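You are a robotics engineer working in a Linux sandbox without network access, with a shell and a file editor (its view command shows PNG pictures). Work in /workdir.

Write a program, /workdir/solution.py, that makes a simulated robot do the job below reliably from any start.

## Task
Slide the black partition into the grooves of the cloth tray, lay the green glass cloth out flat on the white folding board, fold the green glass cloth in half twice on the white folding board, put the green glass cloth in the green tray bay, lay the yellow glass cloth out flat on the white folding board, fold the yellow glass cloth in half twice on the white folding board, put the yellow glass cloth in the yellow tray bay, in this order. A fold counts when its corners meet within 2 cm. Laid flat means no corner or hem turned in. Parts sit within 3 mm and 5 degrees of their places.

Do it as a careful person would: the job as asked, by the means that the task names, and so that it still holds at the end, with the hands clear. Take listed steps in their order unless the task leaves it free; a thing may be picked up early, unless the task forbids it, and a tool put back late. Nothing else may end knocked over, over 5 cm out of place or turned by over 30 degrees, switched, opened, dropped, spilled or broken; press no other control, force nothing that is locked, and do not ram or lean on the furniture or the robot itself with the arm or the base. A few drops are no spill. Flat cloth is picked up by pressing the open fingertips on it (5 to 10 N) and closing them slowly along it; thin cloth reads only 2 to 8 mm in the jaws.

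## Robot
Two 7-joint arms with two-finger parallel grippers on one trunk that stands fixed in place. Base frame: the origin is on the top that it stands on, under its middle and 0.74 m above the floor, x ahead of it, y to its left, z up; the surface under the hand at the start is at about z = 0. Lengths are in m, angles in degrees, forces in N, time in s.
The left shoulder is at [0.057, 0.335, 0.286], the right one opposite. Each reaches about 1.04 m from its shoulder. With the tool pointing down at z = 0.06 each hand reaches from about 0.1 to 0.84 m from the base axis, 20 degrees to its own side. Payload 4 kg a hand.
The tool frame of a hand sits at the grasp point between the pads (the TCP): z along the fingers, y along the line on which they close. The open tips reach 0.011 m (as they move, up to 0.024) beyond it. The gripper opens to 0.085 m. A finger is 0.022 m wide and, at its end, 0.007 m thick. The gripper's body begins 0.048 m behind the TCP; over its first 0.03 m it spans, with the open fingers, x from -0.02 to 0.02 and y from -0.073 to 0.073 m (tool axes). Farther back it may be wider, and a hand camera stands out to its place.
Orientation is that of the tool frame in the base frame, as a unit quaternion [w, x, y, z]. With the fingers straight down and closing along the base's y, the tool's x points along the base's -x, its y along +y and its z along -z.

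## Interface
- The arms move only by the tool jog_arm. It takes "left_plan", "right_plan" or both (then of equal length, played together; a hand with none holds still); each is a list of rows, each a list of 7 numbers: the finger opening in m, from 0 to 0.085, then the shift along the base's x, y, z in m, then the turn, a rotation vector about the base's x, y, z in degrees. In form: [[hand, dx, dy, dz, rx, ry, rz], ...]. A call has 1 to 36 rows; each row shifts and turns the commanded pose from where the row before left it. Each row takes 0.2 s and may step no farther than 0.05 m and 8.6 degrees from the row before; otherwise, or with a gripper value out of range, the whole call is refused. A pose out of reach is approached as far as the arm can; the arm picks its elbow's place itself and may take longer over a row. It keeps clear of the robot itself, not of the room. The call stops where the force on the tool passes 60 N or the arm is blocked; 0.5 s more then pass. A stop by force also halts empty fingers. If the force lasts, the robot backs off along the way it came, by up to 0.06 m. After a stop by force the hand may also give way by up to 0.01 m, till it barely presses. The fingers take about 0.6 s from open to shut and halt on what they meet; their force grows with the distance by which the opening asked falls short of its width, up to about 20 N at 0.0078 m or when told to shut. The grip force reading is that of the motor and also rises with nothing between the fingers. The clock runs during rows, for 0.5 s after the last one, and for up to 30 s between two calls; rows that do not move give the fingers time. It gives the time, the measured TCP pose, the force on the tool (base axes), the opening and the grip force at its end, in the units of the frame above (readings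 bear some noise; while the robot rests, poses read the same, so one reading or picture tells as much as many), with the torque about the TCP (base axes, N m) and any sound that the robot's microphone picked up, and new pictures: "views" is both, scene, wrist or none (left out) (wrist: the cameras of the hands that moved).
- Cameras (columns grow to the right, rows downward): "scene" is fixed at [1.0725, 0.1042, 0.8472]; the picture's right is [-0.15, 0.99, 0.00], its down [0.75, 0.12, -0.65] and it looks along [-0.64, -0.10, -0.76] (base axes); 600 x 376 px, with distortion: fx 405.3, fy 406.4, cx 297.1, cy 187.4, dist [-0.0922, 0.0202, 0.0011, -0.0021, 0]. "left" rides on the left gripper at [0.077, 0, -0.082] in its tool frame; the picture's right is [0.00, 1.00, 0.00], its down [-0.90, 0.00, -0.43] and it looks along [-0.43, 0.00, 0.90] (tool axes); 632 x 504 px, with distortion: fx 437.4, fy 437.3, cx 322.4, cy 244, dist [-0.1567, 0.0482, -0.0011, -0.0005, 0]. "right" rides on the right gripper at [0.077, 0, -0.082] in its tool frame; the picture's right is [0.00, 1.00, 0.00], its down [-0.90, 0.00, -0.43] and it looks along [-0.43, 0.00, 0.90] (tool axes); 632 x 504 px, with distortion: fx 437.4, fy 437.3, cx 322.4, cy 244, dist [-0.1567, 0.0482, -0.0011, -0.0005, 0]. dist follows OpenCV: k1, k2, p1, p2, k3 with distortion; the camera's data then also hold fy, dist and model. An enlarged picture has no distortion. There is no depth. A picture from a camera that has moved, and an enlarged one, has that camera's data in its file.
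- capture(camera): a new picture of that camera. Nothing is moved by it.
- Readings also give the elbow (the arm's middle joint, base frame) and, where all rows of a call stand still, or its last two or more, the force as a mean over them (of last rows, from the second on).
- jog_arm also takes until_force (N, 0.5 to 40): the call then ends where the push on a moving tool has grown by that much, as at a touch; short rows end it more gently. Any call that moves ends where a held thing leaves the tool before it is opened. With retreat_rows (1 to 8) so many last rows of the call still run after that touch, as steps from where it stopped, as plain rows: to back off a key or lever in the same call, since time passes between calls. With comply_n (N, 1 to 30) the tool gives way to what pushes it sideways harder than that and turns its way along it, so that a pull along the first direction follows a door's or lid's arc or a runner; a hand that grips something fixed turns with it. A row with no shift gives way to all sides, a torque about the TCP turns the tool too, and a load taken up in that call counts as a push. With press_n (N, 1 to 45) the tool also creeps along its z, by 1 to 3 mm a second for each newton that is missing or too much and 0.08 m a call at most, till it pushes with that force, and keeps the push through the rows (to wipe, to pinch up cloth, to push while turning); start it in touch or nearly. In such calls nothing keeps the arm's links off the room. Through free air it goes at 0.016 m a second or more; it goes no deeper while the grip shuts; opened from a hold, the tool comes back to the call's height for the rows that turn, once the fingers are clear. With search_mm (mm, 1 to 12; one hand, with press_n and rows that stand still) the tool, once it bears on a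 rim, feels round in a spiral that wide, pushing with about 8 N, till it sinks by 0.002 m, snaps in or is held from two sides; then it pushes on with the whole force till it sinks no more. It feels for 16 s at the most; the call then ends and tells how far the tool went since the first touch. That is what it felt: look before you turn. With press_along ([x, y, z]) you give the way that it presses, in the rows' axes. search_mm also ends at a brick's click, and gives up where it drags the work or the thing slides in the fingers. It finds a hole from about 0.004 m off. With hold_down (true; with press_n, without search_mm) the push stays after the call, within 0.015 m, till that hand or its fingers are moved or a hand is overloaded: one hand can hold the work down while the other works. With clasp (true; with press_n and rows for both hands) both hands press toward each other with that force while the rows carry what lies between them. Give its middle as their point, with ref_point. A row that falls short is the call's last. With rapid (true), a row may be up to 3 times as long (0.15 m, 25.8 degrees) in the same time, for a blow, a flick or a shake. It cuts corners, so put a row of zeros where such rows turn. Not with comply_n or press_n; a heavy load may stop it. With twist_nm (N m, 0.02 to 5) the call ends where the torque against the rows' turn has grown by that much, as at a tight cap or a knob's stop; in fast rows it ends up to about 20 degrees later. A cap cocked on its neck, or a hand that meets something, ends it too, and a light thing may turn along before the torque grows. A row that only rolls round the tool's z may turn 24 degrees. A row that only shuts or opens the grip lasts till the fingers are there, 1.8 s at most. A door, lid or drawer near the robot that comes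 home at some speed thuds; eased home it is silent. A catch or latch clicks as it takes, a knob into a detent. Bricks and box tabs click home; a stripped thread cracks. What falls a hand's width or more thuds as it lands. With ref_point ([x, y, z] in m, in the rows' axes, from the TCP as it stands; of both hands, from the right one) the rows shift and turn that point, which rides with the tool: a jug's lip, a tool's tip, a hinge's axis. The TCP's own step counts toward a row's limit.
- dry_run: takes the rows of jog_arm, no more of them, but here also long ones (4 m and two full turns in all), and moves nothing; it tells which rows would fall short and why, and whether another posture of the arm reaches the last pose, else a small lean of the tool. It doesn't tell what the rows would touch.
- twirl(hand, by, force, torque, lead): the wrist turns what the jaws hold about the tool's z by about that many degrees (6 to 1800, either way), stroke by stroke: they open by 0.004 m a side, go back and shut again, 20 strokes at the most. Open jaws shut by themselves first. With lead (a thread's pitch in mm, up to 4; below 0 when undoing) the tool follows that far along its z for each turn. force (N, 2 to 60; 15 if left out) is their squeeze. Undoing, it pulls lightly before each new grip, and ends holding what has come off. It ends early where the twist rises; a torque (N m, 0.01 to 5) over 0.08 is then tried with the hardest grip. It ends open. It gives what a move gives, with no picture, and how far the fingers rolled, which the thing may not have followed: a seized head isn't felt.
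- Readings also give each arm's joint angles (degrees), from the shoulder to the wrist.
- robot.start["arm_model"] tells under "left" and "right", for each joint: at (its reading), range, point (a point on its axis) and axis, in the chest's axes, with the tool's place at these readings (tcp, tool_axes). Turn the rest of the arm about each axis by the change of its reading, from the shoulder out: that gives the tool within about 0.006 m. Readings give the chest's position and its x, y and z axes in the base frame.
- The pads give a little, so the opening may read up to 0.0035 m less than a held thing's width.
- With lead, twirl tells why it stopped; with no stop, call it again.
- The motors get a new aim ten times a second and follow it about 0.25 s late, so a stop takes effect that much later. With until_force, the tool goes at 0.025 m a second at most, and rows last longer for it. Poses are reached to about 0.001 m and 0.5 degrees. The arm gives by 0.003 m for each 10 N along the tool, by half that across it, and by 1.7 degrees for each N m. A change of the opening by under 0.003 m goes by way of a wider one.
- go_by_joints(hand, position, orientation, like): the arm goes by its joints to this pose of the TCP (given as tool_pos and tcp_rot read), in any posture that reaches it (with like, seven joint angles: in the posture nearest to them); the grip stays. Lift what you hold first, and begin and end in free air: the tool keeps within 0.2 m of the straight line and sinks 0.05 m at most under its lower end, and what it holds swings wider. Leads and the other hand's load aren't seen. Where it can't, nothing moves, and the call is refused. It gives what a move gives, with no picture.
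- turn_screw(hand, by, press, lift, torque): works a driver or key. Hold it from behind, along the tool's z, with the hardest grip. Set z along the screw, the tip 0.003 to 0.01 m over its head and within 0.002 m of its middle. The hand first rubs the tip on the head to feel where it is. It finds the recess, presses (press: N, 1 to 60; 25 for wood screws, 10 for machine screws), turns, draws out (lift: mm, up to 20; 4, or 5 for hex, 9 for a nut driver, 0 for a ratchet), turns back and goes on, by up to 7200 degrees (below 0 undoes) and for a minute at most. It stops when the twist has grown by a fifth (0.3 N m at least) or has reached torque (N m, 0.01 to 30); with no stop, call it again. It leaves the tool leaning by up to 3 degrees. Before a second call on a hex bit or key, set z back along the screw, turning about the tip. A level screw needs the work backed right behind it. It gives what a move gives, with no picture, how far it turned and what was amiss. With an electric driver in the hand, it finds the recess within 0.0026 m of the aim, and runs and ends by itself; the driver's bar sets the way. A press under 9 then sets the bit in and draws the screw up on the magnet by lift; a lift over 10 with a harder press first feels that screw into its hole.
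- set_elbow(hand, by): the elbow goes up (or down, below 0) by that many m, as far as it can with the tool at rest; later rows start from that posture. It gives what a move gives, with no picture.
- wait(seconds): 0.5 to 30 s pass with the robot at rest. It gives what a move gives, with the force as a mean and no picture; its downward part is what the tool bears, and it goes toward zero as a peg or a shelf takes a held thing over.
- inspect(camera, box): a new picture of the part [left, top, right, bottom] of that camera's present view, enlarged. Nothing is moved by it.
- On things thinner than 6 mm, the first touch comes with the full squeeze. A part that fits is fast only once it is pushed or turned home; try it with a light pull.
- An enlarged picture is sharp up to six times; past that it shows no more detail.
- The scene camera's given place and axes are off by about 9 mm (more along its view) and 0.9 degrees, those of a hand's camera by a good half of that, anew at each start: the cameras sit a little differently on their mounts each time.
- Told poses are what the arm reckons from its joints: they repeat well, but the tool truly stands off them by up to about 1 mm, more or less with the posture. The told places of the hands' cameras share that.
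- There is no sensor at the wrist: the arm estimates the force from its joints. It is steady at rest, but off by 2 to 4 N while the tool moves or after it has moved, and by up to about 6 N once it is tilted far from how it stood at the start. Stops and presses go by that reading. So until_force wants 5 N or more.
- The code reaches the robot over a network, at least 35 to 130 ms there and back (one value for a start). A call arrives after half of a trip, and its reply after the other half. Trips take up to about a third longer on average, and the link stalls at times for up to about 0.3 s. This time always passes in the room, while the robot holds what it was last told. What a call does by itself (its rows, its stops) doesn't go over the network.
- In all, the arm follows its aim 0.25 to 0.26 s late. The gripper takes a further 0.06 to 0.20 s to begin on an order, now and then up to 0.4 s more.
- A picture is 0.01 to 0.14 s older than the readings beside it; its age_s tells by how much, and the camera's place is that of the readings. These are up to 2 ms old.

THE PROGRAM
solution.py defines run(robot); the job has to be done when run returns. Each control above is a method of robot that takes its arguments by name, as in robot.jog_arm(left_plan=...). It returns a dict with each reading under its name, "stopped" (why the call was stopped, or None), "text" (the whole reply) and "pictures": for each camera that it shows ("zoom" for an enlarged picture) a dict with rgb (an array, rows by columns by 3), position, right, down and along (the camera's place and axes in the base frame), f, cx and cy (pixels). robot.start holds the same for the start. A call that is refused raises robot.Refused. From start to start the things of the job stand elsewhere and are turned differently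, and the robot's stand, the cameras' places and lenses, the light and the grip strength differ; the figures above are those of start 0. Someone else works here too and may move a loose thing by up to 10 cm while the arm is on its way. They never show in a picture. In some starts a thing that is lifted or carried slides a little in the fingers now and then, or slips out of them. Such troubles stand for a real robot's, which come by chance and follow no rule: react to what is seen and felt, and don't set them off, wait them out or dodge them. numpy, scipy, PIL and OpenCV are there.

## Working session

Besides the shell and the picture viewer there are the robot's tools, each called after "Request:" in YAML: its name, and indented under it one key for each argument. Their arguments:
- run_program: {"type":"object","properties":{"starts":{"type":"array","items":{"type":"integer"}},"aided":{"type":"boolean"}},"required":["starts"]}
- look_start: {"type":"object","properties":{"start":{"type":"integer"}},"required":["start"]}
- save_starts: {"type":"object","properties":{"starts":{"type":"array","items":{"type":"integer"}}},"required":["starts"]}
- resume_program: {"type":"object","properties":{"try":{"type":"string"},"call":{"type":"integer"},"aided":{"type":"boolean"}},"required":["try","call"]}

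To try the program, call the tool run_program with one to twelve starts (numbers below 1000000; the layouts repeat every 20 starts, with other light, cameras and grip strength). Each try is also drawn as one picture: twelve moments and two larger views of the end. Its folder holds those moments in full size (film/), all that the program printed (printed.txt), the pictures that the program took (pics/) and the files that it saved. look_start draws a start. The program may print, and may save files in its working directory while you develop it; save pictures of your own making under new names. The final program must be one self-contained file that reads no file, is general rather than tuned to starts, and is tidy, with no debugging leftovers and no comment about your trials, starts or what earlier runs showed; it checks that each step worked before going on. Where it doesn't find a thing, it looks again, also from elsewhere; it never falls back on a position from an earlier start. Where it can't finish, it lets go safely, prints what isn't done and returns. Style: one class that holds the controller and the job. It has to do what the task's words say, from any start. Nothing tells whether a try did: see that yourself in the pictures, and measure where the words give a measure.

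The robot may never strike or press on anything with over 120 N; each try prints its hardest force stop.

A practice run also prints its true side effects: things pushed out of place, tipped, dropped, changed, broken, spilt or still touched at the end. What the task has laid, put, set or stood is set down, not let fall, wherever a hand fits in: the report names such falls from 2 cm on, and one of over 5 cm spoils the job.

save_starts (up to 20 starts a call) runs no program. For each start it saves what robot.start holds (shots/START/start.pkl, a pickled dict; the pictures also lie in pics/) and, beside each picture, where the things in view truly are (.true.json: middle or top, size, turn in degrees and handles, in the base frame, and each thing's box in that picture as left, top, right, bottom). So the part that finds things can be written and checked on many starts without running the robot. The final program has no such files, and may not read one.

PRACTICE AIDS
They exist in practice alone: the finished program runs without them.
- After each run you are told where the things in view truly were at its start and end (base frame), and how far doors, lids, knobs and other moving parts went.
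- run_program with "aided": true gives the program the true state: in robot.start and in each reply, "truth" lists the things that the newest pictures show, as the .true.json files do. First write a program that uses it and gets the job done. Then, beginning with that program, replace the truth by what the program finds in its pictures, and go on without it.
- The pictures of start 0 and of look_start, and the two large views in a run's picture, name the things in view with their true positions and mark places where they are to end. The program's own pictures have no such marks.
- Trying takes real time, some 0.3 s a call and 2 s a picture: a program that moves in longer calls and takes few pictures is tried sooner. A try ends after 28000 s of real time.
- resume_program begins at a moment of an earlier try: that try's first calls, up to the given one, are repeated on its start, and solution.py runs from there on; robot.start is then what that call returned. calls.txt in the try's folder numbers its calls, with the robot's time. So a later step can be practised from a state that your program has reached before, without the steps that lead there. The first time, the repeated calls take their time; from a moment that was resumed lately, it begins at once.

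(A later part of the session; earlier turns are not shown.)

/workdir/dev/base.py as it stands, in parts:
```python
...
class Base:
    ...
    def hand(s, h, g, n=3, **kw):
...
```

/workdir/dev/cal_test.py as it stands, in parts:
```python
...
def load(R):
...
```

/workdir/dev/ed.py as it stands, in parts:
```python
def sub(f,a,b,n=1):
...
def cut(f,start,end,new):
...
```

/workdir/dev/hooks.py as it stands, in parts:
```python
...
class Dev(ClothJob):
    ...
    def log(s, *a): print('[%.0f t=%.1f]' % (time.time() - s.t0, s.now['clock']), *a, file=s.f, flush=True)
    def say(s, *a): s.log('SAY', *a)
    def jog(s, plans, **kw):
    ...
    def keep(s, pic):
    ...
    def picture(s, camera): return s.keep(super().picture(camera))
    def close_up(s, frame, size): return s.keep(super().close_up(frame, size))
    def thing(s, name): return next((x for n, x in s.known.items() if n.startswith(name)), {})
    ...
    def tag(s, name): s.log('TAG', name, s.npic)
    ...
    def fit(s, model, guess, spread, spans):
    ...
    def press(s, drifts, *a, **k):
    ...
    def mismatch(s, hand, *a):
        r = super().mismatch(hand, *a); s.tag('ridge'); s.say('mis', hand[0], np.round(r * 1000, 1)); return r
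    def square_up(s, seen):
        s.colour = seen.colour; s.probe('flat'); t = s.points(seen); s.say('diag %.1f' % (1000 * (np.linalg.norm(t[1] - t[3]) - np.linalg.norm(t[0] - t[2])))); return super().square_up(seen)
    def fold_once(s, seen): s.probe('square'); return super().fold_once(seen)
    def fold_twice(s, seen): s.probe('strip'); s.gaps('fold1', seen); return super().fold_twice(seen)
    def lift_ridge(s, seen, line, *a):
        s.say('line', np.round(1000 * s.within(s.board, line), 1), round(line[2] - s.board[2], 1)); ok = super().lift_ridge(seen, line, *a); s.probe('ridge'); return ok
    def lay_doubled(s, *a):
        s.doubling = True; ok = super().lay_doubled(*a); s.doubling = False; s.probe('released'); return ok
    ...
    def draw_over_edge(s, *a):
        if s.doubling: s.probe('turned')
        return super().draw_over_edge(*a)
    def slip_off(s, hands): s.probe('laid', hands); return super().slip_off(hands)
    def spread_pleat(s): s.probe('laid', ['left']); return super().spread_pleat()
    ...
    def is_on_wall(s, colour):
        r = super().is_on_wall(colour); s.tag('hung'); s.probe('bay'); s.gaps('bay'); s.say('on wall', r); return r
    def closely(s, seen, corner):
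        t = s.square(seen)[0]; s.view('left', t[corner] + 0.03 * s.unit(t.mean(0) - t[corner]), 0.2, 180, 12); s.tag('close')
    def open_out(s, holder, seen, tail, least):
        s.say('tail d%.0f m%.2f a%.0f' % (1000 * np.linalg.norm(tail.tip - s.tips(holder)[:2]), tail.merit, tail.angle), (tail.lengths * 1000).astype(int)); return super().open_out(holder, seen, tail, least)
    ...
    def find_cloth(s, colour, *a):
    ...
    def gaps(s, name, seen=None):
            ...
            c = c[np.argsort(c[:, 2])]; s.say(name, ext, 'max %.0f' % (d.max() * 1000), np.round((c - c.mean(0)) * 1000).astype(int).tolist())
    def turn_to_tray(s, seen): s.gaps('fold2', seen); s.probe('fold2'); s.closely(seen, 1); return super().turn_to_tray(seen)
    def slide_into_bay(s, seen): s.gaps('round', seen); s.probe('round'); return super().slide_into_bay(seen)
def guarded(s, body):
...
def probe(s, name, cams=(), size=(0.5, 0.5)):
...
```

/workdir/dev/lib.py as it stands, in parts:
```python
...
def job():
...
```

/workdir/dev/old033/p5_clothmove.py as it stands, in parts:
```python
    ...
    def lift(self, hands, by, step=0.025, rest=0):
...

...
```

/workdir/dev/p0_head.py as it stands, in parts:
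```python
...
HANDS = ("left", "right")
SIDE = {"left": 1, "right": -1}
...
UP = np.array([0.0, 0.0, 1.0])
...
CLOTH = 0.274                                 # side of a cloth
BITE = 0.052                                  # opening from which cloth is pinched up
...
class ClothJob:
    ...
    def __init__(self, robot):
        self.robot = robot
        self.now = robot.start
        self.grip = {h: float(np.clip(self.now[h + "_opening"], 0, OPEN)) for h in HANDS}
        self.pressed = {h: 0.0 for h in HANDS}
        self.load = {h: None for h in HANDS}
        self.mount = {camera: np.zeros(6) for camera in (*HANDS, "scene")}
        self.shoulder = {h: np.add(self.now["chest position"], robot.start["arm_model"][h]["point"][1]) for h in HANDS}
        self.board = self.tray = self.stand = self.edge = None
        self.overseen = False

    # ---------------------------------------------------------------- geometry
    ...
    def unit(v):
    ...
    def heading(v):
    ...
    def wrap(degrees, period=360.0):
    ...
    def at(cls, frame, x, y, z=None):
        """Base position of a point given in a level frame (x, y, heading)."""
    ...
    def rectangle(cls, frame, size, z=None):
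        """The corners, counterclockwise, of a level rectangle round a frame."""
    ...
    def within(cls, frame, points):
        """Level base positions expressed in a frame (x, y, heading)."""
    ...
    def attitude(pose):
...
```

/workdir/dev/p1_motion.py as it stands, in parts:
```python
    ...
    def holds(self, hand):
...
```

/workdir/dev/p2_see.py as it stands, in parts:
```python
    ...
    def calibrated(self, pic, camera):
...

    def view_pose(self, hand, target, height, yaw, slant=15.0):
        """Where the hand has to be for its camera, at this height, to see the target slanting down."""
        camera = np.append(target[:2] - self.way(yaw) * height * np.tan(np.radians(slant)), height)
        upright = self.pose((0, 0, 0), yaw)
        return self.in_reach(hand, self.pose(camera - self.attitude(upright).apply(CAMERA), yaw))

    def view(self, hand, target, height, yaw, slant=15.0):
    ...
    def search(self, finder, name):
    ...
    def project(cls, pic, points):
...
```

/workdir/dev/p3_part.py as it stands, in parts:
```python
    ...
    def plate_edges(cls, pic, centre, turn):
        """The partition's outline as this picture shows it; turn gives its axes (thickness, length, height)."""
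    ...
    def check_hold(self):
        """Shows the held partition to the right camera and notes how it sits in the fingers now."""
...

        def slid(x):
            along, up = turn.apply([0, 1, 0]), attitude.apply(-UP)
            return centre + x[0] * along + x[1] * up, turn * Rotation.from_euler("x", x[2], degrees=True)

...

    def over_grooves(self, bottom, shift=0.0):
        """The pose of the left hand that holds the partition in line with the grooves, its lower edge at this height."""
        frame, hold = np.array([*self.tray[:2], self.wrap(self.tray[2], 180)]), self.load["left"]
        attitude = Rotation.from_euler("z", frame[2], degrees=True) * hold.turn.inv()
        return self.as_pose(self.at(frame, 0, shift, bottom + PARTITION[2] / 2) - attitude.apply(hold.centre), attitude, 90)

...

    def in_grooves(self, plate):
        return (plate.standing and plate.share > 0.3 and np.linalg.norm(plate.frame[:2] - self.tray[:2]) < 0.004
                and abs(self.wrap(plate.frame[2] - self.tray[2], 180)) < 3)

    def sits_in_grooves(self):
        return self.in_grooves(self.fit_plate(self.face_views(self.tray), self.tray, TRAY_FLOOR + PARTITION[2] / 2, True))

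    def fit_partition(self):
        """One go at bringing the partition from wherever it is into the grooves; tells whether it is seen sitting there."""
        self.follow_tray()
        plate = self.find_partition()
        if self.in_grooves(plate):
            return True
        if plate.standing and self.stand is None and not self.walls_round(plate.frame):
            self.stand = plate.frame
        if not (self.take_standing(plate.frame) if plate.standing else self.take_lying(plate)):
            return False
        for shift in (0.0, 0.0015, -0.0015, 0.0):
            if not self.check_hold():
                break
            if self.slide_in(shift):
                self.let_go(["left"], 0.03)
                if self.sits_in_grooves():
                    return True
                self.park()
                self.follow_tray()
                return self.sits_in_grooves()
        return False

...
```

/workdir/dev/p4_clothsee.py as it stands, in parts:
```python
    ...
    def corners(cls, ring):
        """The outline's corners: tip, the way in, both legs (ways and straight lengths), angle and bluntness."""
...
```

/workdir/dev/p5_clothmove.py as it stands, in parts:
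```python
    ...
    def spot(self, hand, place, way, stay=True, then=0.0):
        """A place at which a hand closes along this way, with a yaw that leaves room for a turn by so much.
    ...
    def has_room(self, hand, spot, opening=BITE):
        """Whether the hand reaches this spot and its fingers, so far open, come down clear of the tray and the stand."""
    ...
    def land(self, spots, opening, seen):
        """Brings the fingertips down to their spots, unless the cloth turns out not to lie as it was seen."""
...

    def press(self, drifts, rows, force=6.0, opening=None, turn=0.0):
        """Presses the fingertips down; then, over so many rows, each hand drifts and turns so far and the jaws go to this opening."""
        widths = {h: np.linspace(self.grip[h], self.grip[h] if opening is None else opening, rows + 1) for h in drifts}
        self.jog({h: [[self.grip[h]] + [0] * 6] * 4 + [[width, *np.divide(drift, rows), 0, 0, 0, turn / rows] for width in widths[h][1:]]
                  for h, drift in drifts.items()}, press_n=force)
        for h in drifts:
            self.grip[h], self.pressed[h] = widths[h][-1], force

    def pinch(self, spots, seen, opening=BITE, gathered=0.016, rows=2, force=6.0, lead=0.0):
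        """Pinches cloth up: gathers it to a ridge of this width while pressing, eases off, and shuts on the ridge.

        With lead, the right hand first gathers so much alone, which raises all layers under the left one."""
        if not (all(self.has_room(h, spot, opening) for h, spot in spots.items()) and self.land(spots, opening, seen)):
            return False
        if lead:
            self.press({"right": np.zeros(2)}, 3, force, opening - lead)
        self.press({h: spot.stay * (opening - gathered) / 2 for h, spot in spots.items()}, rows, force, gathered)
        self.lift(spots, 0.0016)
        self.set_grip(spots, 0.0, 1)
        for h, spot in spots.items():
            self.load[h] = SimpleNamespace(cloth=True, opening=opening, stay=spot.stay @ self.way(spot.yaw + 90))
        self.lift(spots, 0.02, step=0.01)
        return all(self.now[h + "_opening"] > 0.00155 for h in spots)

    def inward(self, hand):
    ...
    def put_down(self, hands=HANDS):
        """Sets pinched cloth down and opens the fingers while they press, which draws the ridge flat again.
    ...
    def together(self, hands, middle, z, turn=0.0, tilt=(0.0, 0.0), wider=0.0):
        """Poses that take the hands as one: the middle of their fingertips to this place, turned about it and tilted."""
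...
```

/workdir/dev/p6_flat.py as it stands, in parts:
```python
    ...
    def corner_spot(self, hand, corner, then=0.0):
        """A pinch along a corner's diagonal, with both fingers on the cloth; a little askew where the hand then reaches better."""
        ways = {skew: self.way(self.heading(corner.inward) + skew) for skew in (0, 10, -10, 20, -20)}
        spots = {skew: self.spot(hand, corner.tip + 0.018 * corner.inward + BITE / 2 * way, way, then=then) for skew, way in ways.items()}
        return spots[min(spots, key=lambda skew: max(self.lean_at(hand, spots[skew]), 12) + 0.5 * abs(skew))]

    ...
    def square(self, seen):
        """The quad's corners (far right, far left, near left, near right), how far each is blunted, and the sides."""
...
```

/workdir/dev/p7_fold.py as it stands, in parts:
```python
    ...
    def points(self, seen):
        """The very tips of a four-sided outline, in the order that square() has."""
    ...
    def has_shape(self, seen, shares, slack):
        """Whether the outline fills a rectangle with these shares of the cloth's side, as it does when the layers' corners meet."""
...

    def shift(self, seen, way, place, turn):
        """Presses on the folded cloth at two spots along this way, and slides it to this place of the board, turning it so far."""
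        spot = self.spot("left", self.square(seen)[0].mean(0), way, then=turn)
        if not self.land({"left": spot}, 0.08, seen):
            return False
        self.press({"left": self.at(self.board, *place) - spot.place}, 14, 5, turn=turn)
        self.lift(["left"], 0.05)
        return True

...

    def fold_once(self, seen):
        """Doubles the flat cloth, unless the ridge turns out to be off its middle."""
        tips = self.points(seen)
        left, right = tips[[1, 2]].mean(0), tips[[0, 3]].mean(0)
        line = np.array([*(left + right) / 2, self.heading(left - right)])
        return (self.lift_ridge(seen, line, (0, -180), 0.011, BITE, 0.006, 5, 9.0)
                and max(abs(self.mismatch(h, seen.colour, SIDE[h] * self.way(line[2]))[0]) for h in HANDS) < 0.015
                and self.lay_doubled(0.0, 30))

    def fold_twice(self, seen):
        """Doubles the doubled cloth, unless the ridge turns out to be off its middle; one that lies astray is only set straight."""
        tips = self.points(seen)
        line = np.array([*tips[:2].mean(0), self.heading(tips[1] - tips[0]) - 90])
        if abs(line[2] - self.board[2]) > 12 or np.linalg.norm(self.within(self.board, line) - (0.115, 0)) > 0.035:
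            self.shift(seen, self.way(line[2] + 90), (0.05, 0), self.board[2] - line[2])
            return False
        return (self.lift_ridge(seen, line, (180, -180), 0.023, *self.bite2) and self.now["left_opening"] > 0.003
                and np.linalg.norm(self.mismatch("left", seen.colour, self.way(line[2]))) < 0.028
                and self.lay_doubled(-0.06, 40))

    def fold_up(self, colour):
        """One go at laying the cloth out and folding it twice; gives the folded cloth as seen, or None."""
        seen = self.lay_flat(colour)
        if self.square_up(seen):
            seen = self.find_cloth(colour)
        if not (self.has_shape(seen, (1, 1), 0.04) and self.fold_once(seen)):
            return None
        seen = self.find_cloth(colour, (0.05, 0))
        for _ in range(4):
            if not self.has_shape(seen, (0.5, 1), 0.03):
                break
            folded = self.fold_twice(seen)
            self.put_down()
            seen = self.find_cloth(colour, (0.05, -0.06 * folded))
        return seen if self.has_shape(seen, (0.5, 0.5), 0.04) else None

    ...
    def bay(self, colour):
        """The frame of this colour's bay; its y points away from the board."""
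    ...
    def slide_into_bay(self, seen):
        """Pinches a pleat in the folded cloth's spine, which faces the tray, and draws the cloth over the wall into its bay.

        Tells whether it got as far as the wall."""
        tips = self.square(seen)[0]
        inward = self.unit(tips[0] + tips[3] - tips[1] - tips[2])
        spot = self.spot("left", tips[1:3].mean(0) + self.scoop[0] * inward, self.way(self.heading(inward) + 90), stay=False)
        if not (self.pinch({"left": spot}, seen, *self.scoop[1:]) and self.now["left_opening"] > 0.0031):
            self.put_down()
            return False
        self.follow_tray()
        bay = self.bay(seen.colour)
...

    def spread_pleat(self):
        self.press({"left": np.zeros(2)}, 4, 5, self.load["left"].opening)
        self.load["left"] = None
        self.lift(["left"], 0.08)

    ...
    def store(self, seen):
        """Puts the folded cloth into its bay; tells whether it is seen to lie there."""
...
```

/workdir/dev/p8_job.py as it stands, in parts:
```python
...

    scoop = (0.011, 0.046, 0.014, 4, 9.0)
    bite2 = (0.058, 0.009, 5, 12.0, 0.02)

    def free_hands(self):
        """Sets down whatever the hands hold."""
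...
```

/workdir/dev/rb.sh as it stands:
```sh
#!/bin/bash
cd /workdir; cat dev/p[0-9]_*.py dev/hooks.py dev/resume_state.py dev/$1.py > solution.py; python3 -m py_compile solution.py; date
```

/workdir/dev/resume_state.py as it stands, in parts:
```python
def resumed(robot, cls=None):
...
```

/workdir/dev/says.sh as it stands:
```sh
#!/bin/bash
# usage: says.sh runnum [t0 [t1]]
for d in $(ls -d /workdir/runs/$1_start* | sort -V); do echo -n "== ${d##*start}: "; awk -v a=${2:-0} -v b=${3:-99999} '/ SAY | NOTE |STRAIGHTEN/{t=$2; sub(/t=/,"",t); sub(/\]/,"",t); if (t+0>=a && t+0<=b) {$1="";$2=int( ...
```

View /workdir/pics/m.png

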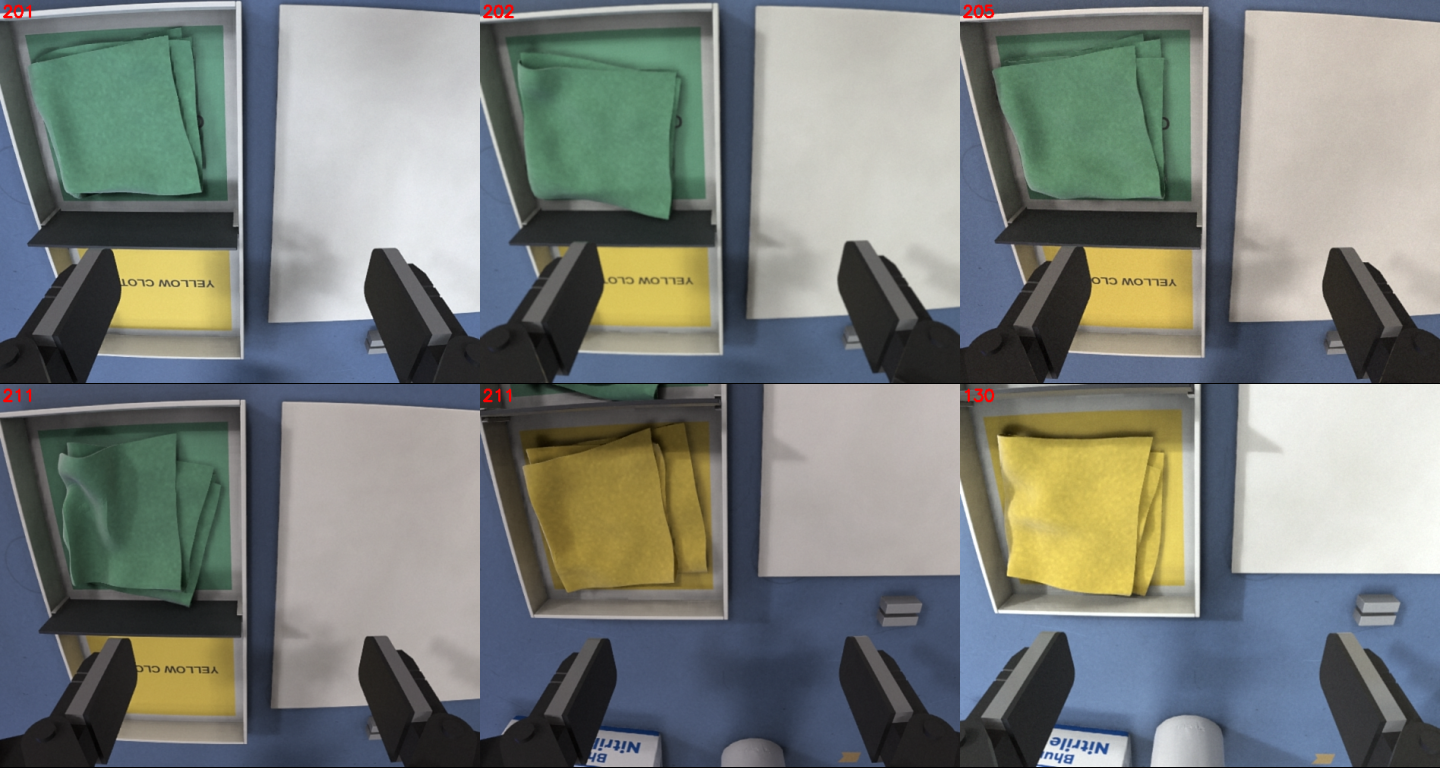

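```bash
cd /workdir/dev; mkdir -p old050; cp p[0-9]_*.py hooks.py old050/; cat ed.py; cat > /tmp/e1.py <<'E'
from ed import *
# partition
cut('p3_part.py', '        def slid(x):', '    def over_grooves', '''        along, normal, up = turn.apply([0, 1, 0]), turn.apply([1, 0, 0]), attitude.apply(-UP)

        def model(x):
            edges = self.plate_edges(pic, centre + x[0] * along + x[1] * up + x[3] * normal, turn * Rotation.from_euler("x", x[2], degrees=True))
            return [(pic, [(a + x[4] * out, b + x[4] * out, out, kind) for a, b, out, kind in edges])]

        x, share = self.fit(model, np.zeros(5), np.array([0.02, 0.02, 15, 0.004, 0.003]), (0.02, 0.008, 0.003))
        slid, sunk, hold.tipped = x[:3] * (np.abs(x[:3]) > (0.0015, 0.004, 1)) * (share > 0.6)
        hold.centre = hold.centre + attitude.inv().apply(slid * along + sunk * up)
        hold.turn = hold.turn * Rotation.from_euler("x", hold.tipped, degrees=True)
        return self.holds("left")

''')
cut('p3_part.py', '    def in_grooves', '    def sits_in_grooves', '''    def in_grooves(self, plate):
        return (plate.standing and plate.share > 0.52 and np.all(np.abs(self.within(self.tray, plate.frame)) < (0.004, 0.008))
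                and abs(self.wrap(plate.frame[2] - self.tray[2], 180)) < 3)

''')
sub('p3_part.py', '''        for shift in (0.0, 0.0015, -0.0015, 0.0):
            if not self.check_hold():
                break
''', '''        shift = 0.0
        for go in range(5):
            if not self.check_hold():
                break
            shift -= 0.001 * np.sign(self.load["left"].tipped) * (go > 0)       # away from the end that met the wall
''')
# pressing and pinching
cut('p5_clothmove.py', '    def press(self', '        self.lift(spots, 0.0016)', '''    def press(self, drifts, rows, force=6.0, opening=None, turn=0.0):
        """Presses the fingertips down; then, over so many rows, each hand drifts and turns so far and the jaws go to this opening.

        Closing jaws start slowly, which gives flat cloth the time to buckle."""
        plans = {}
        for h, drift in drifts.items():
            change = 0.0 if opening is None else opening - self.grip[h]
            gone = np.linspace(0, 1, rows + 1) ** (1.35 if change < 0 else 1)
            plans[h] = [[self.grip[h]] + [0] * 6] * 4 + [[self.grip[h] + change * share, *np.multiply(drift, step), 0, 0, 0, turn * step]
                                                         for share, step in zip(gone[1:], np.diff(gone))]
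            self.grip[h], self.pressed[h] = max(self.grip[h] + change, 0.0), force
        self.jog(plans, press_n=force)

    def pinch(self, spots, seen, opening=BITE, gathered=0.016, rows=5, force=7.5):
        """Pinches cloth up: gathers it to a ridge of this width while pressing, eases off, and shuts on the ridge."""
        if not (all(self.has_room(h, spot, opening) for h, spot in spots.items()) and self.land(spots, opening, seen)):
            return False
        self.press({h: spot.stay * (opening - gathered) / 2 for h, spot in spots.items()}, rows, force, gathered)
''')
sub('p5_clothmove.py', '''        return all(self.now[h + "_opening"] > 0.00155 for h in spots)
''', '''        caught = all(self.now[h + "_opening"] > 0.00155 for h in spots)
        self.misses = 0 if caught else self.misses + 1
        return caught
''')
sub('p0_head.py', '        self.overseen = False\n', '        self.overseen, self.misses = False, 0\n')
sub('p6_flat.py', '''        """A pinch along a corner's diagonal, with both fingers on the cloth; a little askew where the hand then reaches better."""
''', '''        """A pinch along a corner's diagonal: farther in after a miss, and a little askew where the hand then reaches better."""
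        outer = corner.tip + (0.018 + 0.006 * (self.misses % 3)) * corner.inward
''')
sub('p6_flat.py', 'corner.tip + 0.018 * corner.inward + BITE', 'outer + BITE')
# folding
cut('p7_fold.py', '    def square_up', '    def shift', '''    def pull_apart(self, seen, ends, by):
        """Presses on the cloth just inside these two places of its outline, the left one first, and draws each out so far."""
        way = self.unit(ends[0] - ends[1])
        spots = {h: SimpleNamespace(place=end - SIDE[h] * 0.035 * way, yaw=SIDE[h] * 90) for h, end in zip(HANDS, ends)}
        if self.land(spots, 0.0, seen):
            self.press({h: SIDE[h] * way * by for h in HANDS}, 2 + int(by / 0.005), 10)
            self.lift(HANDS, 0.04)

    def square_up(self, seen):
        """Stretches a flat cloth that lies askew along its shorter diagonal; tells whether it needed that."""
        tips = self.points(seen)
        short, long = sorted((tips[[1, 3]], tips[[2, 0]]), key=lambda ends: np.linalg.norm(ends[0] - ends[1]))
        short_by = np.linalg.norm(long[0] - long[1]) - np.linalg.norm(short[0] - short[1])
        if short_by > 0.007:
            self.pull_apart(seen, short, min(short_by, 0.018))
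        return short_by > 0.007

''')
cut('p7_fold.py', '    def lift_ridge', '    def lay_doubled', '''    def first_line(self, seen):
        """The frame whose x runs, to the left, midway between a flat cloth's far and near corners."""
        tips = self.points(seen)
        left, right = tips[[1, 2]].mean(0), tips[[0, 3]].mean(0)
        return np.array([*(left + right) / 2, self.heading(left - right)])

    def second_line(self, seen):
        """The frame whose x runs, away from the spine, midway between a doubled cloth's loose corners."""
        tips = self.points(seen)
        return np.array([*tips[:2].mean(0), self.heading(tips[1] - tips[0]) - 90])

    def across(self, seen, line, yaws, inset):
        """Spots at which the hands straddle this line, so far inside the cloth's edges."""
        local = self.within(line, seen.ring)
        edges = local[np.argsort(np.abs(np.abs(local[:, 1]) - 0.03))[:96], 0]
        ends = {h: np.median(edges[SIDE[h] * (edges - edges.mean()) >= 0]) - SIDE[h] * inset for h in HANDS}
        return {h: SimpleNamespace(place=self.at(line, ends[h], 0), yaw=line[2] + yaw, stay=np.zeros(2)) for h, yaw in zip(HANDS, yaws)}

    def raise_hump(self, seen, spots, by):
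        """Gathers a low hump at these spots and looks at the cloth again.

        Flat cloth slips under the fingers before it buckles; with a hump in it, it is pinched just where the fingers land."""
        if all(self.has_room(h, spot) for h, spot in spots.items()) and self.land(spots, BITE, seen):
            self.press({h: np.zeros(2) for h in spots}, int(by / 0.005), 11, BITE - by)
            self.lift(spots, 0.04)
        return self.find_cloth(seen.colour, self.within(self.board, seen.centre))

''')
cut('p7_fold.py', '    def fold_once', '    def fold_up', '''    def fold_once(self, seen):
        """Pinches a ridge across the middle of the flat cloth and, if its corners are then going to meet, doubles it."""
        seen = self.raise_hump(seen, self.across(seen, self.first_line(seen), (0, -180), 0.011), 0.017)
        line = self.first_line(seen)
        return (self.has_shape(seen, (1, 1), 0.04) and self.pinch(self.across(seen, line, (0, -180), 0.011), seen, 0.056, 0.006, 5, 9)
                and self.lift(HANDS, 0.03, rest=1)
                and all(np.linalg.norm(self.mismatch(h, seen.colour, SIDE[h] * self.way(line[2]))) < 0.013 for h in HANDS)
                and self.lay_doubled(0.0, 30))

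    def set_straight(self, seen):
        """Draws a doubled cloth out if it is rucked up, or slides it into place if it lies astray; tells whether it needed that."""
        tips, line = self.points(seen), self.second_line(seen)
        ends = np.array([tips[1:3].mean(0), tips[[0, 3]].mean(0)])
        slack = CLOTH - np.linalg.norm(ends[0] - ends[1])
        if slack > 0.01:
            self.pull_apart(seen, ends, slack / 2 + 0.005)
        elif abs(line[2] - self.board[2]) > 12 or np.linalg.norm(self.within(self.board, line) - (0.115, 0)) > 0.035:
            self.shift(seen, self.way(line[2] + 90), (0.05, 0), self.board[2] - line[2])
        else:
            return False
        return True

    def fold_twice(self, seen):
        """Pinches a ridge across the middle of the doubled cloth and, if its corners are then going to meet, doubles it again.

        The hump is raised at the spine, where both layers have to buckle together."""
        seen = self.raise_hump(seen, {"right": self.across(seen, self.second_line(seen), (180, -180), 0.02)["right"]}, 0.028)
        line = self.second_line(seen)
        return (self.has_shape(seen, (0.5, 0.97), 0.035) and self.pinch(self.across(seen, line, (180, -180), 0.021), seen, 0.06, 0.009, 5, 12)
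                and self.now["left_opening"] > 0.003 and self.lift(HANDS, 0.03, rest=1)
                and np.linalg.norm(self.mismatch("left", seen.colour, self.way(line[2]))) < 0.013
                and self.lay_doubled(-0.06, 40))

''')
sub('p7_fold.py', '''        for _ in range(4):
            if not self.has_shape(seen, (0.5, 1), 0.03):
                break
            folded = self.fold_twice(seen)
''', '''        for _ in range(7):
            if not self.has_shape(seen, (0.53, 0.88), (0.022, 0.06)):
                break
            folded = not self.set_straight(seen) and self.fold_twice(seen)
''')
sub('p7_fold.py', 'self.scoop[0] * inward', '0.016 * inward')
sub('p7_fold.py', '*self.scoop[1:]', '0.046, 0.014, 5, 12')
sub('p7_fold.py', '''    def spread_pleat(self):
''', '''    def spread_pleat(self):
        """Presses the pleat down and opens the fingers, which draws it flat again."""
''')
sub('p8_job.py', '''    scoop = (0.011, 0.046, 0.014, 4, 9.0)
    bite2 = (0.058, 0.009, 5, 12.0, 0.02)

''', '')
# zoom by a hand's camera
cut('p2_see.py', '    def close_up', '    def view_pose', '''    def close_up(self, frame, size, whole=None):
        """An enlarged picture of a level rectangle: by the scene camera, or by the one that has just taken this whole picture."""
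        whole = whole or self.calibrated(self.robot.start["pictures"]["scene"], "scene")
        pixels = np.clip(self.project(whole, self.rectangle(frame, size, 0.0)), 0, whole["rgb"].shape[1::-1])
        box = [int(v) for v in (*pixels.min(0), *pixels.max(0))]
        return self.calibrated(self.robot.inspect(camera=whole["camera"], box=box)["pictures"]["zoom"], whole["camera"])

''')
# hooks
sub('hooks.py', "def close_up(s, frame, size): return s.keep(super().close_up(frame, size))", "def close_up(s, *a): return s.keep(super().close_up(*a))")
cut('hooks.py', '    def lift_ridge', '    def lay_doubled', '''    def raise_hump(s, seen, spots, by):
        r = super().raise_hump(seen, spots, by); s.probe('hump'); return r
    def across(s, seen, line, *a):
        s.say('line', np.round(1000 * s.within(s.board, line), 1), round(line[2] - s.board[2], 1)); return super().across(seen, line, *a)
    def pull_apart(s, seen, ends, by): s.say('pull %.0f' % (1000 * by)); return super().pull_apart(seen, ends, by)
''')
sub('hooks.py', "s.say('mis', hand[0], np.round(r * 1000, 1)); return r", "s.say('mis', hand[0], np.round(r * 1000, 1)); hand == 'left' and s.probe('ridge'); return r")
sub('hooks.py', "        if s.doubling: s.probe('turned')\n", "")
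cut('hooks.py', '    def closely', '    def open_out', '''    def closely(s, place, name):
        pic = s.view('left', place - 0.02 * s.way(s.board[2]), 0.22, 180, 10); s.tag('whole' + name)
        s.close_up((*place, s.board[2]), (0.11, 0.11), pic); s.tag('zoom' + name)
''')
sub('hooks.py', "s.probe('fold2'); s.closely(seen, 1); return", "s.probe('fold2'); s.closely(s.square(seen)[0][1] - 0.015 * s.way(45), 'fold2'); return")
sub('hooks.py', "s.gaps('round', seen); s.probe('round'); return", "s.gaps('round', seen); s.probe('round'); s.closely(s.square(seen)[0][0] - 0.015 * s.way(-45), 'round'); return")
sub('hooks.py', "s.gaps('bay'); s.say('on wall', r)", "s.gaps('bay'); s.closely(s.at(s.bay(colour), 0.05, -0.05), 'bay'); s.say('on wall', r)")
E
PYTHONPATH=. python3 /tmp/e1.py; cat > r10.py <<'E'
class V(Dev):
    colour = 'yellow'
def body(s):
    seen = s.find_cloth('yellow')
    if s.square_up(seen): seen = s.find_cloth('yellow')
    s.say('fold1 ->', s.fold_once(seen)); s.put_down()
    seen = s.find_cloth('yellow', (0.05, 0))
    s.say('straight', s.set_straight(seen)); s.trace = True
    s.say('fold2 ->', s.fold_twice(seen)); s.gaps('fold2'); s.trace = False; s.put_down()
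    seen = s.find_cloth('yellow', (0.05, -0.06))
    s.say('store', s.store(seen))
def run(robot):
    s = resumed(robot, V); s.cap = 470; guarded(s, body)
E
cat resume_state.py; ./rb.sh r10
```

```text
def sub(f,a,b,n=1):
    t=open(f).read(); assert t.count(a)==n,(f,a,t.count(a)); open(f,'w').write(t.replace(a,b))
def cut(f,start,end,new):
    t=open(f).read(); a=t.index(start); b=t.index(end,a+1) if end else len(t); open(f,'w').write(t[:a]+new+t[b:])
def resumed(robot, cls=None):
    robot.start.setdefault('arm_model', {'left': {'point': [[0.06, 0.33, -0.1283], [0.0574, 0.3347, 0.0], [0.1523, 0.3936, 0.1784], [0.2476, 0.4419, 0.3598], [0.401, 0.316, 0.2959], [0.4802, 0.2543, 0.2619], [0.4801, 0.2544, 0.0945]]}, 'right': {'point': [[0.06, -0.33, -0.1283], [0.0596, -0.3354, 0.0], [0.1301, -0.3476, 0.198], [0.1976, -0.3484, 0.3973], [0.3523, -0.2191, 0.3441], [0.4326, -0.1558, 0.3163], [0.4327, -0.1557, 0.1488]]}})
    robot.start['pictures'] = robot.capture(camera='scene')['pictures']
    s = (cls or Dev)(robot); s.mount = {h: np.array(v) for h, v in {'left': [0.003225861719089489, 0.0011895971689189853, 0.008824508130366823, -0.001500686749846192, -0.0009256982896733956, -0.0012087497397882201], 'scene': [-0.015053080471259375, -0.001553392639462759, -0.010317039166928199, -0.007805660352424945, 0.009803423103055226, -0.0005306022307257514], 'right': [-0.002841645102253734, -0.003659928651876768, 0.005964606124718655, -0.0052816149462752635, 0.0011593268000008742, 0.006564422585783302]}.items()}; s.board = np.array([0.48461785893763243, 0.10410171665192706, -0.0036154507160217854]); s.tray = np.array([0.46964684051294314, 0.41444477216541936, -0.11479032416253637])
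    s.stand = np.array([0.26933104918090467, 0.12951390078682162, -0.12915165422079827]); s.edge = 0.213; s.overseen = True; s.cap = 1e9; s.log('edge', s.edge)
    for h in HANDS:
        if s.grip[h] < 0.012: s.grip[h] = 0.0
    return s
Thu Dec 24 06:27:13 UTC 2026
```

Request:
resume_program:
  try: "038_start130"
  call: 137
  aided: true

```text
start 130: the program ran to its end; ended at 325 s after 77 calls; force stops 0; side effects: none; picture: runs/051_start130/film.png
truly, at the start (base frame, m): partition middle [0.27, 0.13, 0.03], turned 90.0 degrees; green glass cloth middle [0.563, -0.243, 0.016], its own corners [[0.557, -0.265, 0.001], [0.67, -0.226, 0.001], [0.556, -0.242, 0.003], [0.548, -0.232, 0.003]], 35% lying open; white folding board top [0.485, 0.105, 0.005], turned 90.0 degrees; green tray bay top [0.564, 0.415, 0.004], turned 90.0 degrees; yellow glass cloth middle [0.297, -0.211, 0.014], its own corners [[0.212, -0.188, 0.003], [0.322, -0.142, 0.001], [0.221, -0.256, 0.001], [0.202, -0.173, 0.001]], 30% lying open; yellow tray bay top [0.376, 0.415, 0.004], turned 90.0 degrees; cloth tray middle [0.47, 0.415, 0.018], turned 90.0 degrees
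truly, at the end (base frame, m): partition middle [0.47, 0.416, 0.034], turned 90.0 degrees; green glass cloth middle [0.563, -0.243, 0.016], its own corners [[0.557, -0.265, 0.001], [0.67, -0.226, 0.001], [0.556, -0.242, 0.003], [0.548, -0.232, 0.003]], 35% lying open; white folding board top [0.485, 0.105, 0.005], turned 90.0 degrees; green tray bay top [0.564, 0.415, 0.004], turned 90.0 degrees; yellow glass cloth middle [0.413, 0.122, 0.01], its own corners [[0.341, -0.043, 0.006], [0.553, 0.022, 0.009], [0.487, 0.294, 0.005], [0.285, 0.134, 0.018]], 80% lying open; yellow tray bay top [0.376, 0.415, 0.004], turned 90.0 degrees
```

```bash
cd /workdir/dev; ./says.sh 051 | tr ';' '\n' | cut -c1-170
```

```text
== 130:  231 y 0.99/1.0 [271 276 272 274] [1 1 1 3] [0.6 1. 1. 1. ] in [-4, -4, -4, -1]
 231 P flat 0:(149 -132 6) 1:(134 144 7) 2:(-148 137 6) 3:(-128 -135 6) |
 231 diag -15.0
 231 pull 15
 243 y 0.93/0.97 [270 270 270 271] [1 2 0 5] [0.6 0.7 0.9 0.9] in [-4, -3, -3, 0]
 243 P square 0:(133 -135 6) 1:(129 140 9) 2:(-147 121 6) 3:(-139 -147 11) |
 243 line [-6.4 -6.3] 90.8
 252 NOTE ['stopped in row 2 (left hand): the held thing left the tool']
 254 y 0.90/0.94 [276 257 274 258] [1 2 0 5] [0. 0. 0.9 1. ] in [-4, -3, -3, -1]
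 254 P hump 0:(125 -141 6) 1:(125 139 9) 2:(-137 128 6) 3:(-133 -145 10) |
 254 line [-5.5 -5.3] 90.2
 266 pinch l2.4 r2.4
 267 mis l [-15.9 9.3]
 267 P ridge 0:(79 -148 6) 1:(95 131 7) 2:(-90 140 6) 3:(-100 -133 10) | l(-6 120 56)o2.4 r(-5 -124 56)o2.4
 267 fold1 -> False
 278 y 0.78/0.82
 289 straight True
 289 P strip 0:(148 -131 6) 1:(159 149 9) 2:(-115 107 6) 3:(-33 -138 7) | l(50 0 57)o80.4
 289 fold1 [259 293] [[-181, -7, 1], [274, 42, 3]]
 289 line [ 83.2 -37.9] -20.2
 294 low agreement 0.48
 303 y 0.78/0.83
 303 P hump 0:(148 -131 6) 1:(159 149 9) 2:(-115 107 6) 3:(-33 -138 7) |
 303 fold2 -> False
 303 fold2 max 355 [[108, -128, -1], [-155, 110, -1], [-73, -135, 0], [119, 152, 2]]
 309 y 0.78/0.83
 309 fold2 [272 276] max 355 [[108, -128, -1], [-155, 110, -1], [-73, -135, 0], [119, 152, 2]]
 309 P fold2 0:(148 -131 6) 1:(159 149 9) 2:(-115 107 6) 3:(-33 -138 7) |
 325 y 0.75/0.8
 325 store False
 325 END
```

```bash
cd /workdir/dev; grep -E "jog|NOTE" /workdir/runs/051_start130/log.txt | awk '/t=24[3-9]|t=25|t=26/' | cut -c1-330 | sed "s/'j', \[[^]]*\], 'el', \[[^]]*\]//g"; python3 tags2.py 4 420 look,ridge 230 280 051_start130
```

```text
[30 t=243.3]   jog 10 {'rapid': True} ('r', [0.36, -0.42, 0.261, -90.081, 0.0, 0.162], 'F', [-2.1, -0.3, -1.2], 'o', 0.0, 'T', [0.01, -0.2, 0.01], ) ('l', [0.398, 0.096, 0.418, 4.586, -0.11, -0.119], 'F', [0.2, 1.5, -0.2], 'o', 0.0848, 'T', [-0.09, 0.04, -0.16], 'j', [11
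[35 t=246.6]   jog 10 {'rapid': True} ('l', [0.476, 0.225, 0.083, 90.81, 0.001, -0.162], 'F', [0.6, 0.9, 0.1], 'o', 0.052, 'T', [-0.12, 0.04, -0.09], ) ('r', [0.48, -0.019, 0.084, -89.028, -0.162, -0.001], 'F', [-0.2, 0.0, 1.3], 'o', 0.0517, 'T', [-0.07, 0.13, 0.05], 'j', 
[39 t=248.2]   jog 3 {} ('l', [0.476, 0.224, 0.028, 90.891, -0.083, 0.242], 'F', [-0.3, 1.5, 2.0], 'o', 0.052, 'T', [-0.11, -0.01, 0.01], ) ('r', [0.48, -0.019, 0.028, -89.028, 0.245, -0.241], 'F', [-1.1, -0.2, 1.2], 'o', 0.0517, 'T', [-0.01, -0.04, 0.01], 'j', [35, 47, 
[49 t=250.8]   jog 7 {'press_n': 11} ('l', [0.479, 0.223, 0.03, 90.972, 0.162, 0.001], 'F', [0.7, 0.3, 10.9], 'o', 0.034, 'T', [-0.15, -0.03, -0.13], ) ('r', [0.482, -0.018, 0.03, -88.865, 0.16, 0.164], 'F', [-2.4, -0.1, 12.9], 'o', 0.0343, 'T', [-0.11, 0.13, 0.02], 'j',
[52 t=252.0] NOTE ['stopped in row 2 (left hand): the held thing left the tool; the commanded pose is now the measured one']
[52 t=252.0]   jog 2 {} ('l', [0.478, 0.223, 0.054, 90.81, 0.162, 0.001], 'F', [-0.3, 1.1, 0.8], 'o', 0.0348, 'T', [-0.27, 0.08, 0.14], ) ('r', [0.481, -0.02, 0.053, -88.865, 0.485, 0.167], 'F', [-1.1, -1.5, 0.5], 'o', 0.0376, 'T', [0.15, -0.1, 0.05], 'j', [35, 45, -1, 89
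[55 t=254.8]   jog 11 {'rapid': True} ('r', [0.359, -0.42, 0.259, -90.0, -0.162, -0.162], 'F', [-0.7, -0.6, 1.1], 'o', 0.0348, 'T', [0.05, 0.0, 0.09], ) ('l', [0.415, 0.094, 0.336, 5.044, -0.005, 0.114], 'F', [0.6, -0.3, 1.3], 'o', 0.0852, 'T', [0.07, 0.16, -0.13], 'j',
[60 t=258.2]   jog 10 {'rapid': True} ('l', [0.478, 0.224, 0.083, 90.162, 0.0, 0.0], 'F', [-0.4, 0.2, 0.4], 'o', 0.0564, 'T', [-0.02, 0.05, 0.11], ) ('r', [0.48, -0.02, 0.082, -89.676, -0.0, 0.162], 'F', [0.4, 0.6, 1.3], 'o', 0.0556, 'T', [-0.11, 0.23, 0.12], 'j', [35, 42,
[64 t=259.7]   jog 3 {} ('l', [0.479, 0.225, 0.027, 90.162, -0.162, -0.0], 'F', [0.8, 0.7, 1.9], 'o', 0.0564, 'T', [-0.15, 0.2, -0.09], ) ('r', [0.48, -0.02, 0.028, -90.081, -0.243, 0.081], 'F', [-0.1, -0.1, 2.3], 'o', 0.0556, 'T', [-0.09, 0.05, 0.13], 'j', [35, 47, -1, 
[76 t=263.6]   jog 9 {'press_n': 9} ('l', [0.48, 0.224, 0.031, 90.162, 0.324, -0.162], 'F', [-0.1, -0.7, 8.4], 'o', 0.0116, 'T', [0.01, 0.26, -0.05], ) ('r', [0.481, -0.019, 0.031, -89.838, 0.162, 0.0], 'F', [-0.1, -0.2, 11.2], 'o', 0.0056, 'T', [0.1, 0.07, 0.02], 'j', [3
[79 t=264.4]   jog 1 {} ('l', [0.478, 0.224, 0.032, 90.081, 0.162, 0.0], 'F', [0.3, -0.1, 1.6], 'o', 0.0116, 'T', [0.02, 0.12, -0.01], ) ('r', [0.48, -0.02, 0.031, -89.838, 0.0, -0.162], 'F', [-0.7, -0.7, 5.2], 'o', 0.006, 'T', [0.21, -0.07, 0.07], 'j', [35, 47, -1, 89, 1
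[82 t=265.6]   jog 1 {} ('l', [0.478, 0.225, 0.032, 90.162, 0.081, -0.081], 'F', [0.0, 0.8, 1.2], 'o', 0.0083, 'T', [-0.06, 0.06, 0.04], ) ('r', [0.479, -0.02, 0.031, -89.838, 0.0, -0.162], 'F', [-0.1, -0.3, 3.8], 'o', 0.0024, 'T', [0.21, 0.0, 0.03], 'j', [35, 47, -1, 90,
[86 t=266.6]   jog 2 {} ('l', [0.479, 0.224, 0.052, 90.081, 0.081, -0.081], 'F', [1.5, 0.1, 0.1], 'o', 0.0024, 'T', [0.05, 0.12, -0.19], ) ('r', [0.479, -0.021, 0.051, -89.838, 0.0, -0.162], 'F', [-1.3, -0.4, 0.9], 'o', 0.0024, 'T', [0.07, -0.22, -0.04], 'j', [35, 45, -1,
[91 t=267.8]   jog 3 {} ('l', [0.479, 0.225, 0.081, 90.162, 0.081, -0.081], 'F', [0.4, 0.9, 0.1], 'o', 0.0024, 'T', [0.0, 0.07, 0.1], ) ('r', [0.48, -0.02, 0.081, -89.838, 0.0, -0.162], 'F', [0.1, -1.5, 0.8], 'o', 0.0024, 'T', [0.2, 0.05, 0.03], 'j', [35, 42, -1, 88, 1, 49
[101 t=269.5]   jog 4 {} ('l', [0.479, 0.224, 0.034, 90.081, 0.081, -0.081], 'F', [0.0, -0.7, 1.3], 'o', 0.0024, 'T', [-0.04, 0.2, 0.15], ) ('r', [0.48, -0.02, 0.034, -89.838, -0.081, 0.243], 'F', [-2.0, -0.3, 1.9], 'o', 0.0024, 'T', [-0.06, -0.21, 0.02], 'j', [35, 46, -1
```

View /workdir/pics/m.png

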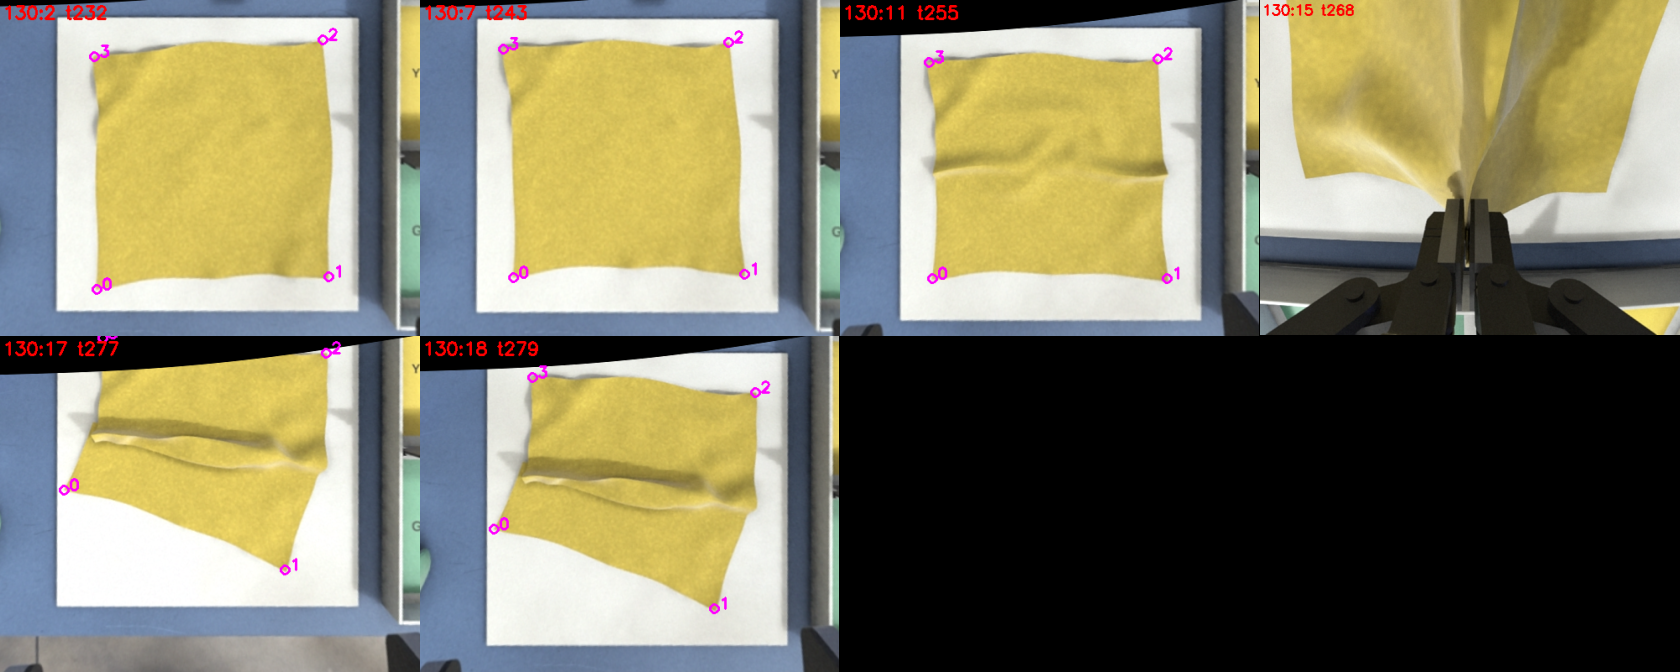

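```bash
cd /workdir/dev; cat > t13.py <<'E'
import re, glob, numpy as np
def P(l): return np.array([[float(v) for v in m.split()] for m in re.findall(r'\d:\(([^)]*)\)', l)])
def H(l): return {h: np.array([float(v) for v in m.split()]) for h, m in re.findall(r'([lr])\(([^)]*)\)o', l)}
D = lambda c: np.linalg.norm(c[0, :2] - c[2, :2]) - np.linalg.norm(c[1, :2] - c[3, :2])
for R in sorted(glob.glob('/workdir/runs/04[0-9]_start*') + glob.glob('/workdir/runs/05*_start*')):
    st = {}
    for l in open(R + '/log.txt'):
        m = re.search(r'SAY P (\w+)', l)
        if not m: continue
        n = m.group(1); c = P(l)
        if n == 'flat': st = {'flat': c}
        elif n == 'square': st['square'] = c; st.pop('ridge', None); st.pop('strip', None)
        elif n == 'ridge' and 'square' in st and 'ridge' not in st: st['ridge'] = (c, H(l))
        elif n == 'strip' and 'ridge' in st and 'strip' not in st:
            st['strip'] = c; q = st['square']; r, h = st['ridge']
            if len(h) < 2: continue
            order = [int(np.argmax(q[:, :2] @ v)) for v in ([1, -1], [1, 1], [-1, 1], [-1, -1])]  # FR FL NL NR
            e = (h['l'] - h['r'])[:2]; e /= np.linalg.norm(e); nn = np.array([e[1], -e[0]])
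            loc = lambda c, k, hand: np.array([abs((c[order[k], :2] - h[hand][:2]) @ nn), (c[order[k], :2] - h[hand][:2]) @ e])
            def pre(c):
                le, ri = c[[order[1], order[2]], :2].mean(0), c[[order[0], order[3]], :2].mean(0); u = (le - ri) / np.linalg.norm(le - ri)
                return np.round([(c[order[1], :2] - c[order[2], :2]) @ u, (c[order[0], :2] - c[order[3], :2]) @ u]).astype(int)
            f = st.get('flat', q)
            print(R[-12:], 'FR=%d' % order[0], 'D %5.1f %5.1f' % (D(f), D(q)), 'across', pre(f), pre(q), '| ridge L', np.round(loc(r, 1, 'l') - loc(r, 2, 'l')).astype(int), 'R', np.round(loc(r, 0, 'r') - loc(r, 3, 'r')).astype(int),
                  '| strip L', (c[order[1]] - c[order[2]])[:2].astype(int), 'R', (c[order[0]] - c[order[3]])[:2].astype(int))
E
python3 t13.py
```

```text
047_start130 FR=0 D  18.0 -14.6 across [-11 -15] [15  5] | ridge L [-2  8] R [14  1] | strip L [-2  4] R [ 7 -4]
048_start129 FR=2 D   6.4  -1.4 across [-6 -3] [2 0] | ridge L [-7  2] R [6 3] | strip L [-9 -3] R [2 2]
048_start200 FR=2 D  19.4 -10.4 across [-13 -14] [8 7] | ridge L [-4 -2] R [3 2] | strip L [-6 -7] R [-1  1]
048_start201 FR=2 D   2.1   2.1 across [-6  2] [-6  2] | ridge L [-10  -3] R [-1  2] | strip L [-8 -8] R [-3  2]
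048_start201 FR=3 D   7.1   7.1 across [8 2] [8 2] | ridge L [3 7] R [2 2] | strip L [-2  6] R [-2 -2]
048_start202 FR=3 D   8.2   1.2 across [6 5] [ 3 -2] | ridge L [6 4] R [4 2] | strip L [3 4] R [ 1 -2]
048_start202 FR=0 D   4.4   4.4 across [-3 -4] [-3 -4] | ridge L [-2  1] R [ 4 -2] | strip L [-1 -3] R [ 0 -5]
048_start203 FR=1 D   9.4   9.4 across [9 5] [9 5] | ridge L [14  3] R [-1  0] | strip L [3 8] R [-1  6]
048_start204 FR=2 D   5.5   5.5 across [-7 -1] [-7 -1] | ridge L [-4 -6] R [2 1] | strip L [-6 -9] R [-4  1]
048_start204 FR=1 D   7.7   0.1 across [9 2] [ 2 -1] | ridge L [-9  4] R [-4  3] | strip L [-2 -3] R [-6  6]
048_start205 FR=3 D   5.8   5.8 across [4 4] [4 4] | ridge L [-2  8] R [-1  4] | strip L [-2  4] R [-3  0]
048_start207 FR=2 D   7.1  -4.9 across [-7 -3] [3 4] | ridge L [-7 -1] R [0 5] | strip L [-11  -3] R [-1  4]
048_start207 FR=3 D   2.1   2.1 across [-1  4] [-1  4] | ridge L [ 8 -4] R [0 2] | strip L [3 0] R [-2  1]
048_start208 FR=1 D  -1.4  -1.4 across [ 0 -2] [ 0 -2] | ridge L [10  0] R [ 2 -3] | strip L [1 3] R [ 0 -1]
048_start208 FR=0 D  14.7   0.6 across [-10 -11] [ 2 -3] | ridge L [2 0] R [ 8 -4] | strip L [-4  0] R [ 4 -1]
048_start211 FR=0 D   5.1   5.1 across [-5 -2] [-5 -2] | ridge L [0 1] R [ 4 -1] | strip L [0 4] R [ 1 -2]
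048_start211 FR=0 D  11.1  -3.7 across [-9 -7] [3 2] | ridge L [-2  4] R [7 2] | strip L [-5  1] R [ 5 -1]
048_start216 FR=1 D  25.4  -9.1 across [13 23] [-6 -7] | ridge L [ 6 -3] R [-6  0] | strip L [ 2 -1] R [-8  6]
049_start130 FR=0 D  18.0  18.0 across [-11 -15] [-11 -15] | ridge L [-1 -1] R [ 8 -9] | strip L [-1 -1] R [  4 -12]
050_start130 FR=0 D  18.0  18.0 across [-11 -15] [-11 -15] | ridge L [ 4 -5] R [  8 -14] | strip L [ 3 -7] R [  3 -13]
051_start130 FR=0 D  18.0 -13.3 across [-11 -15] [13  6] | ridge L [ 17 -10] R [-11 -16] | strip L [274  42] R [181   7]
```

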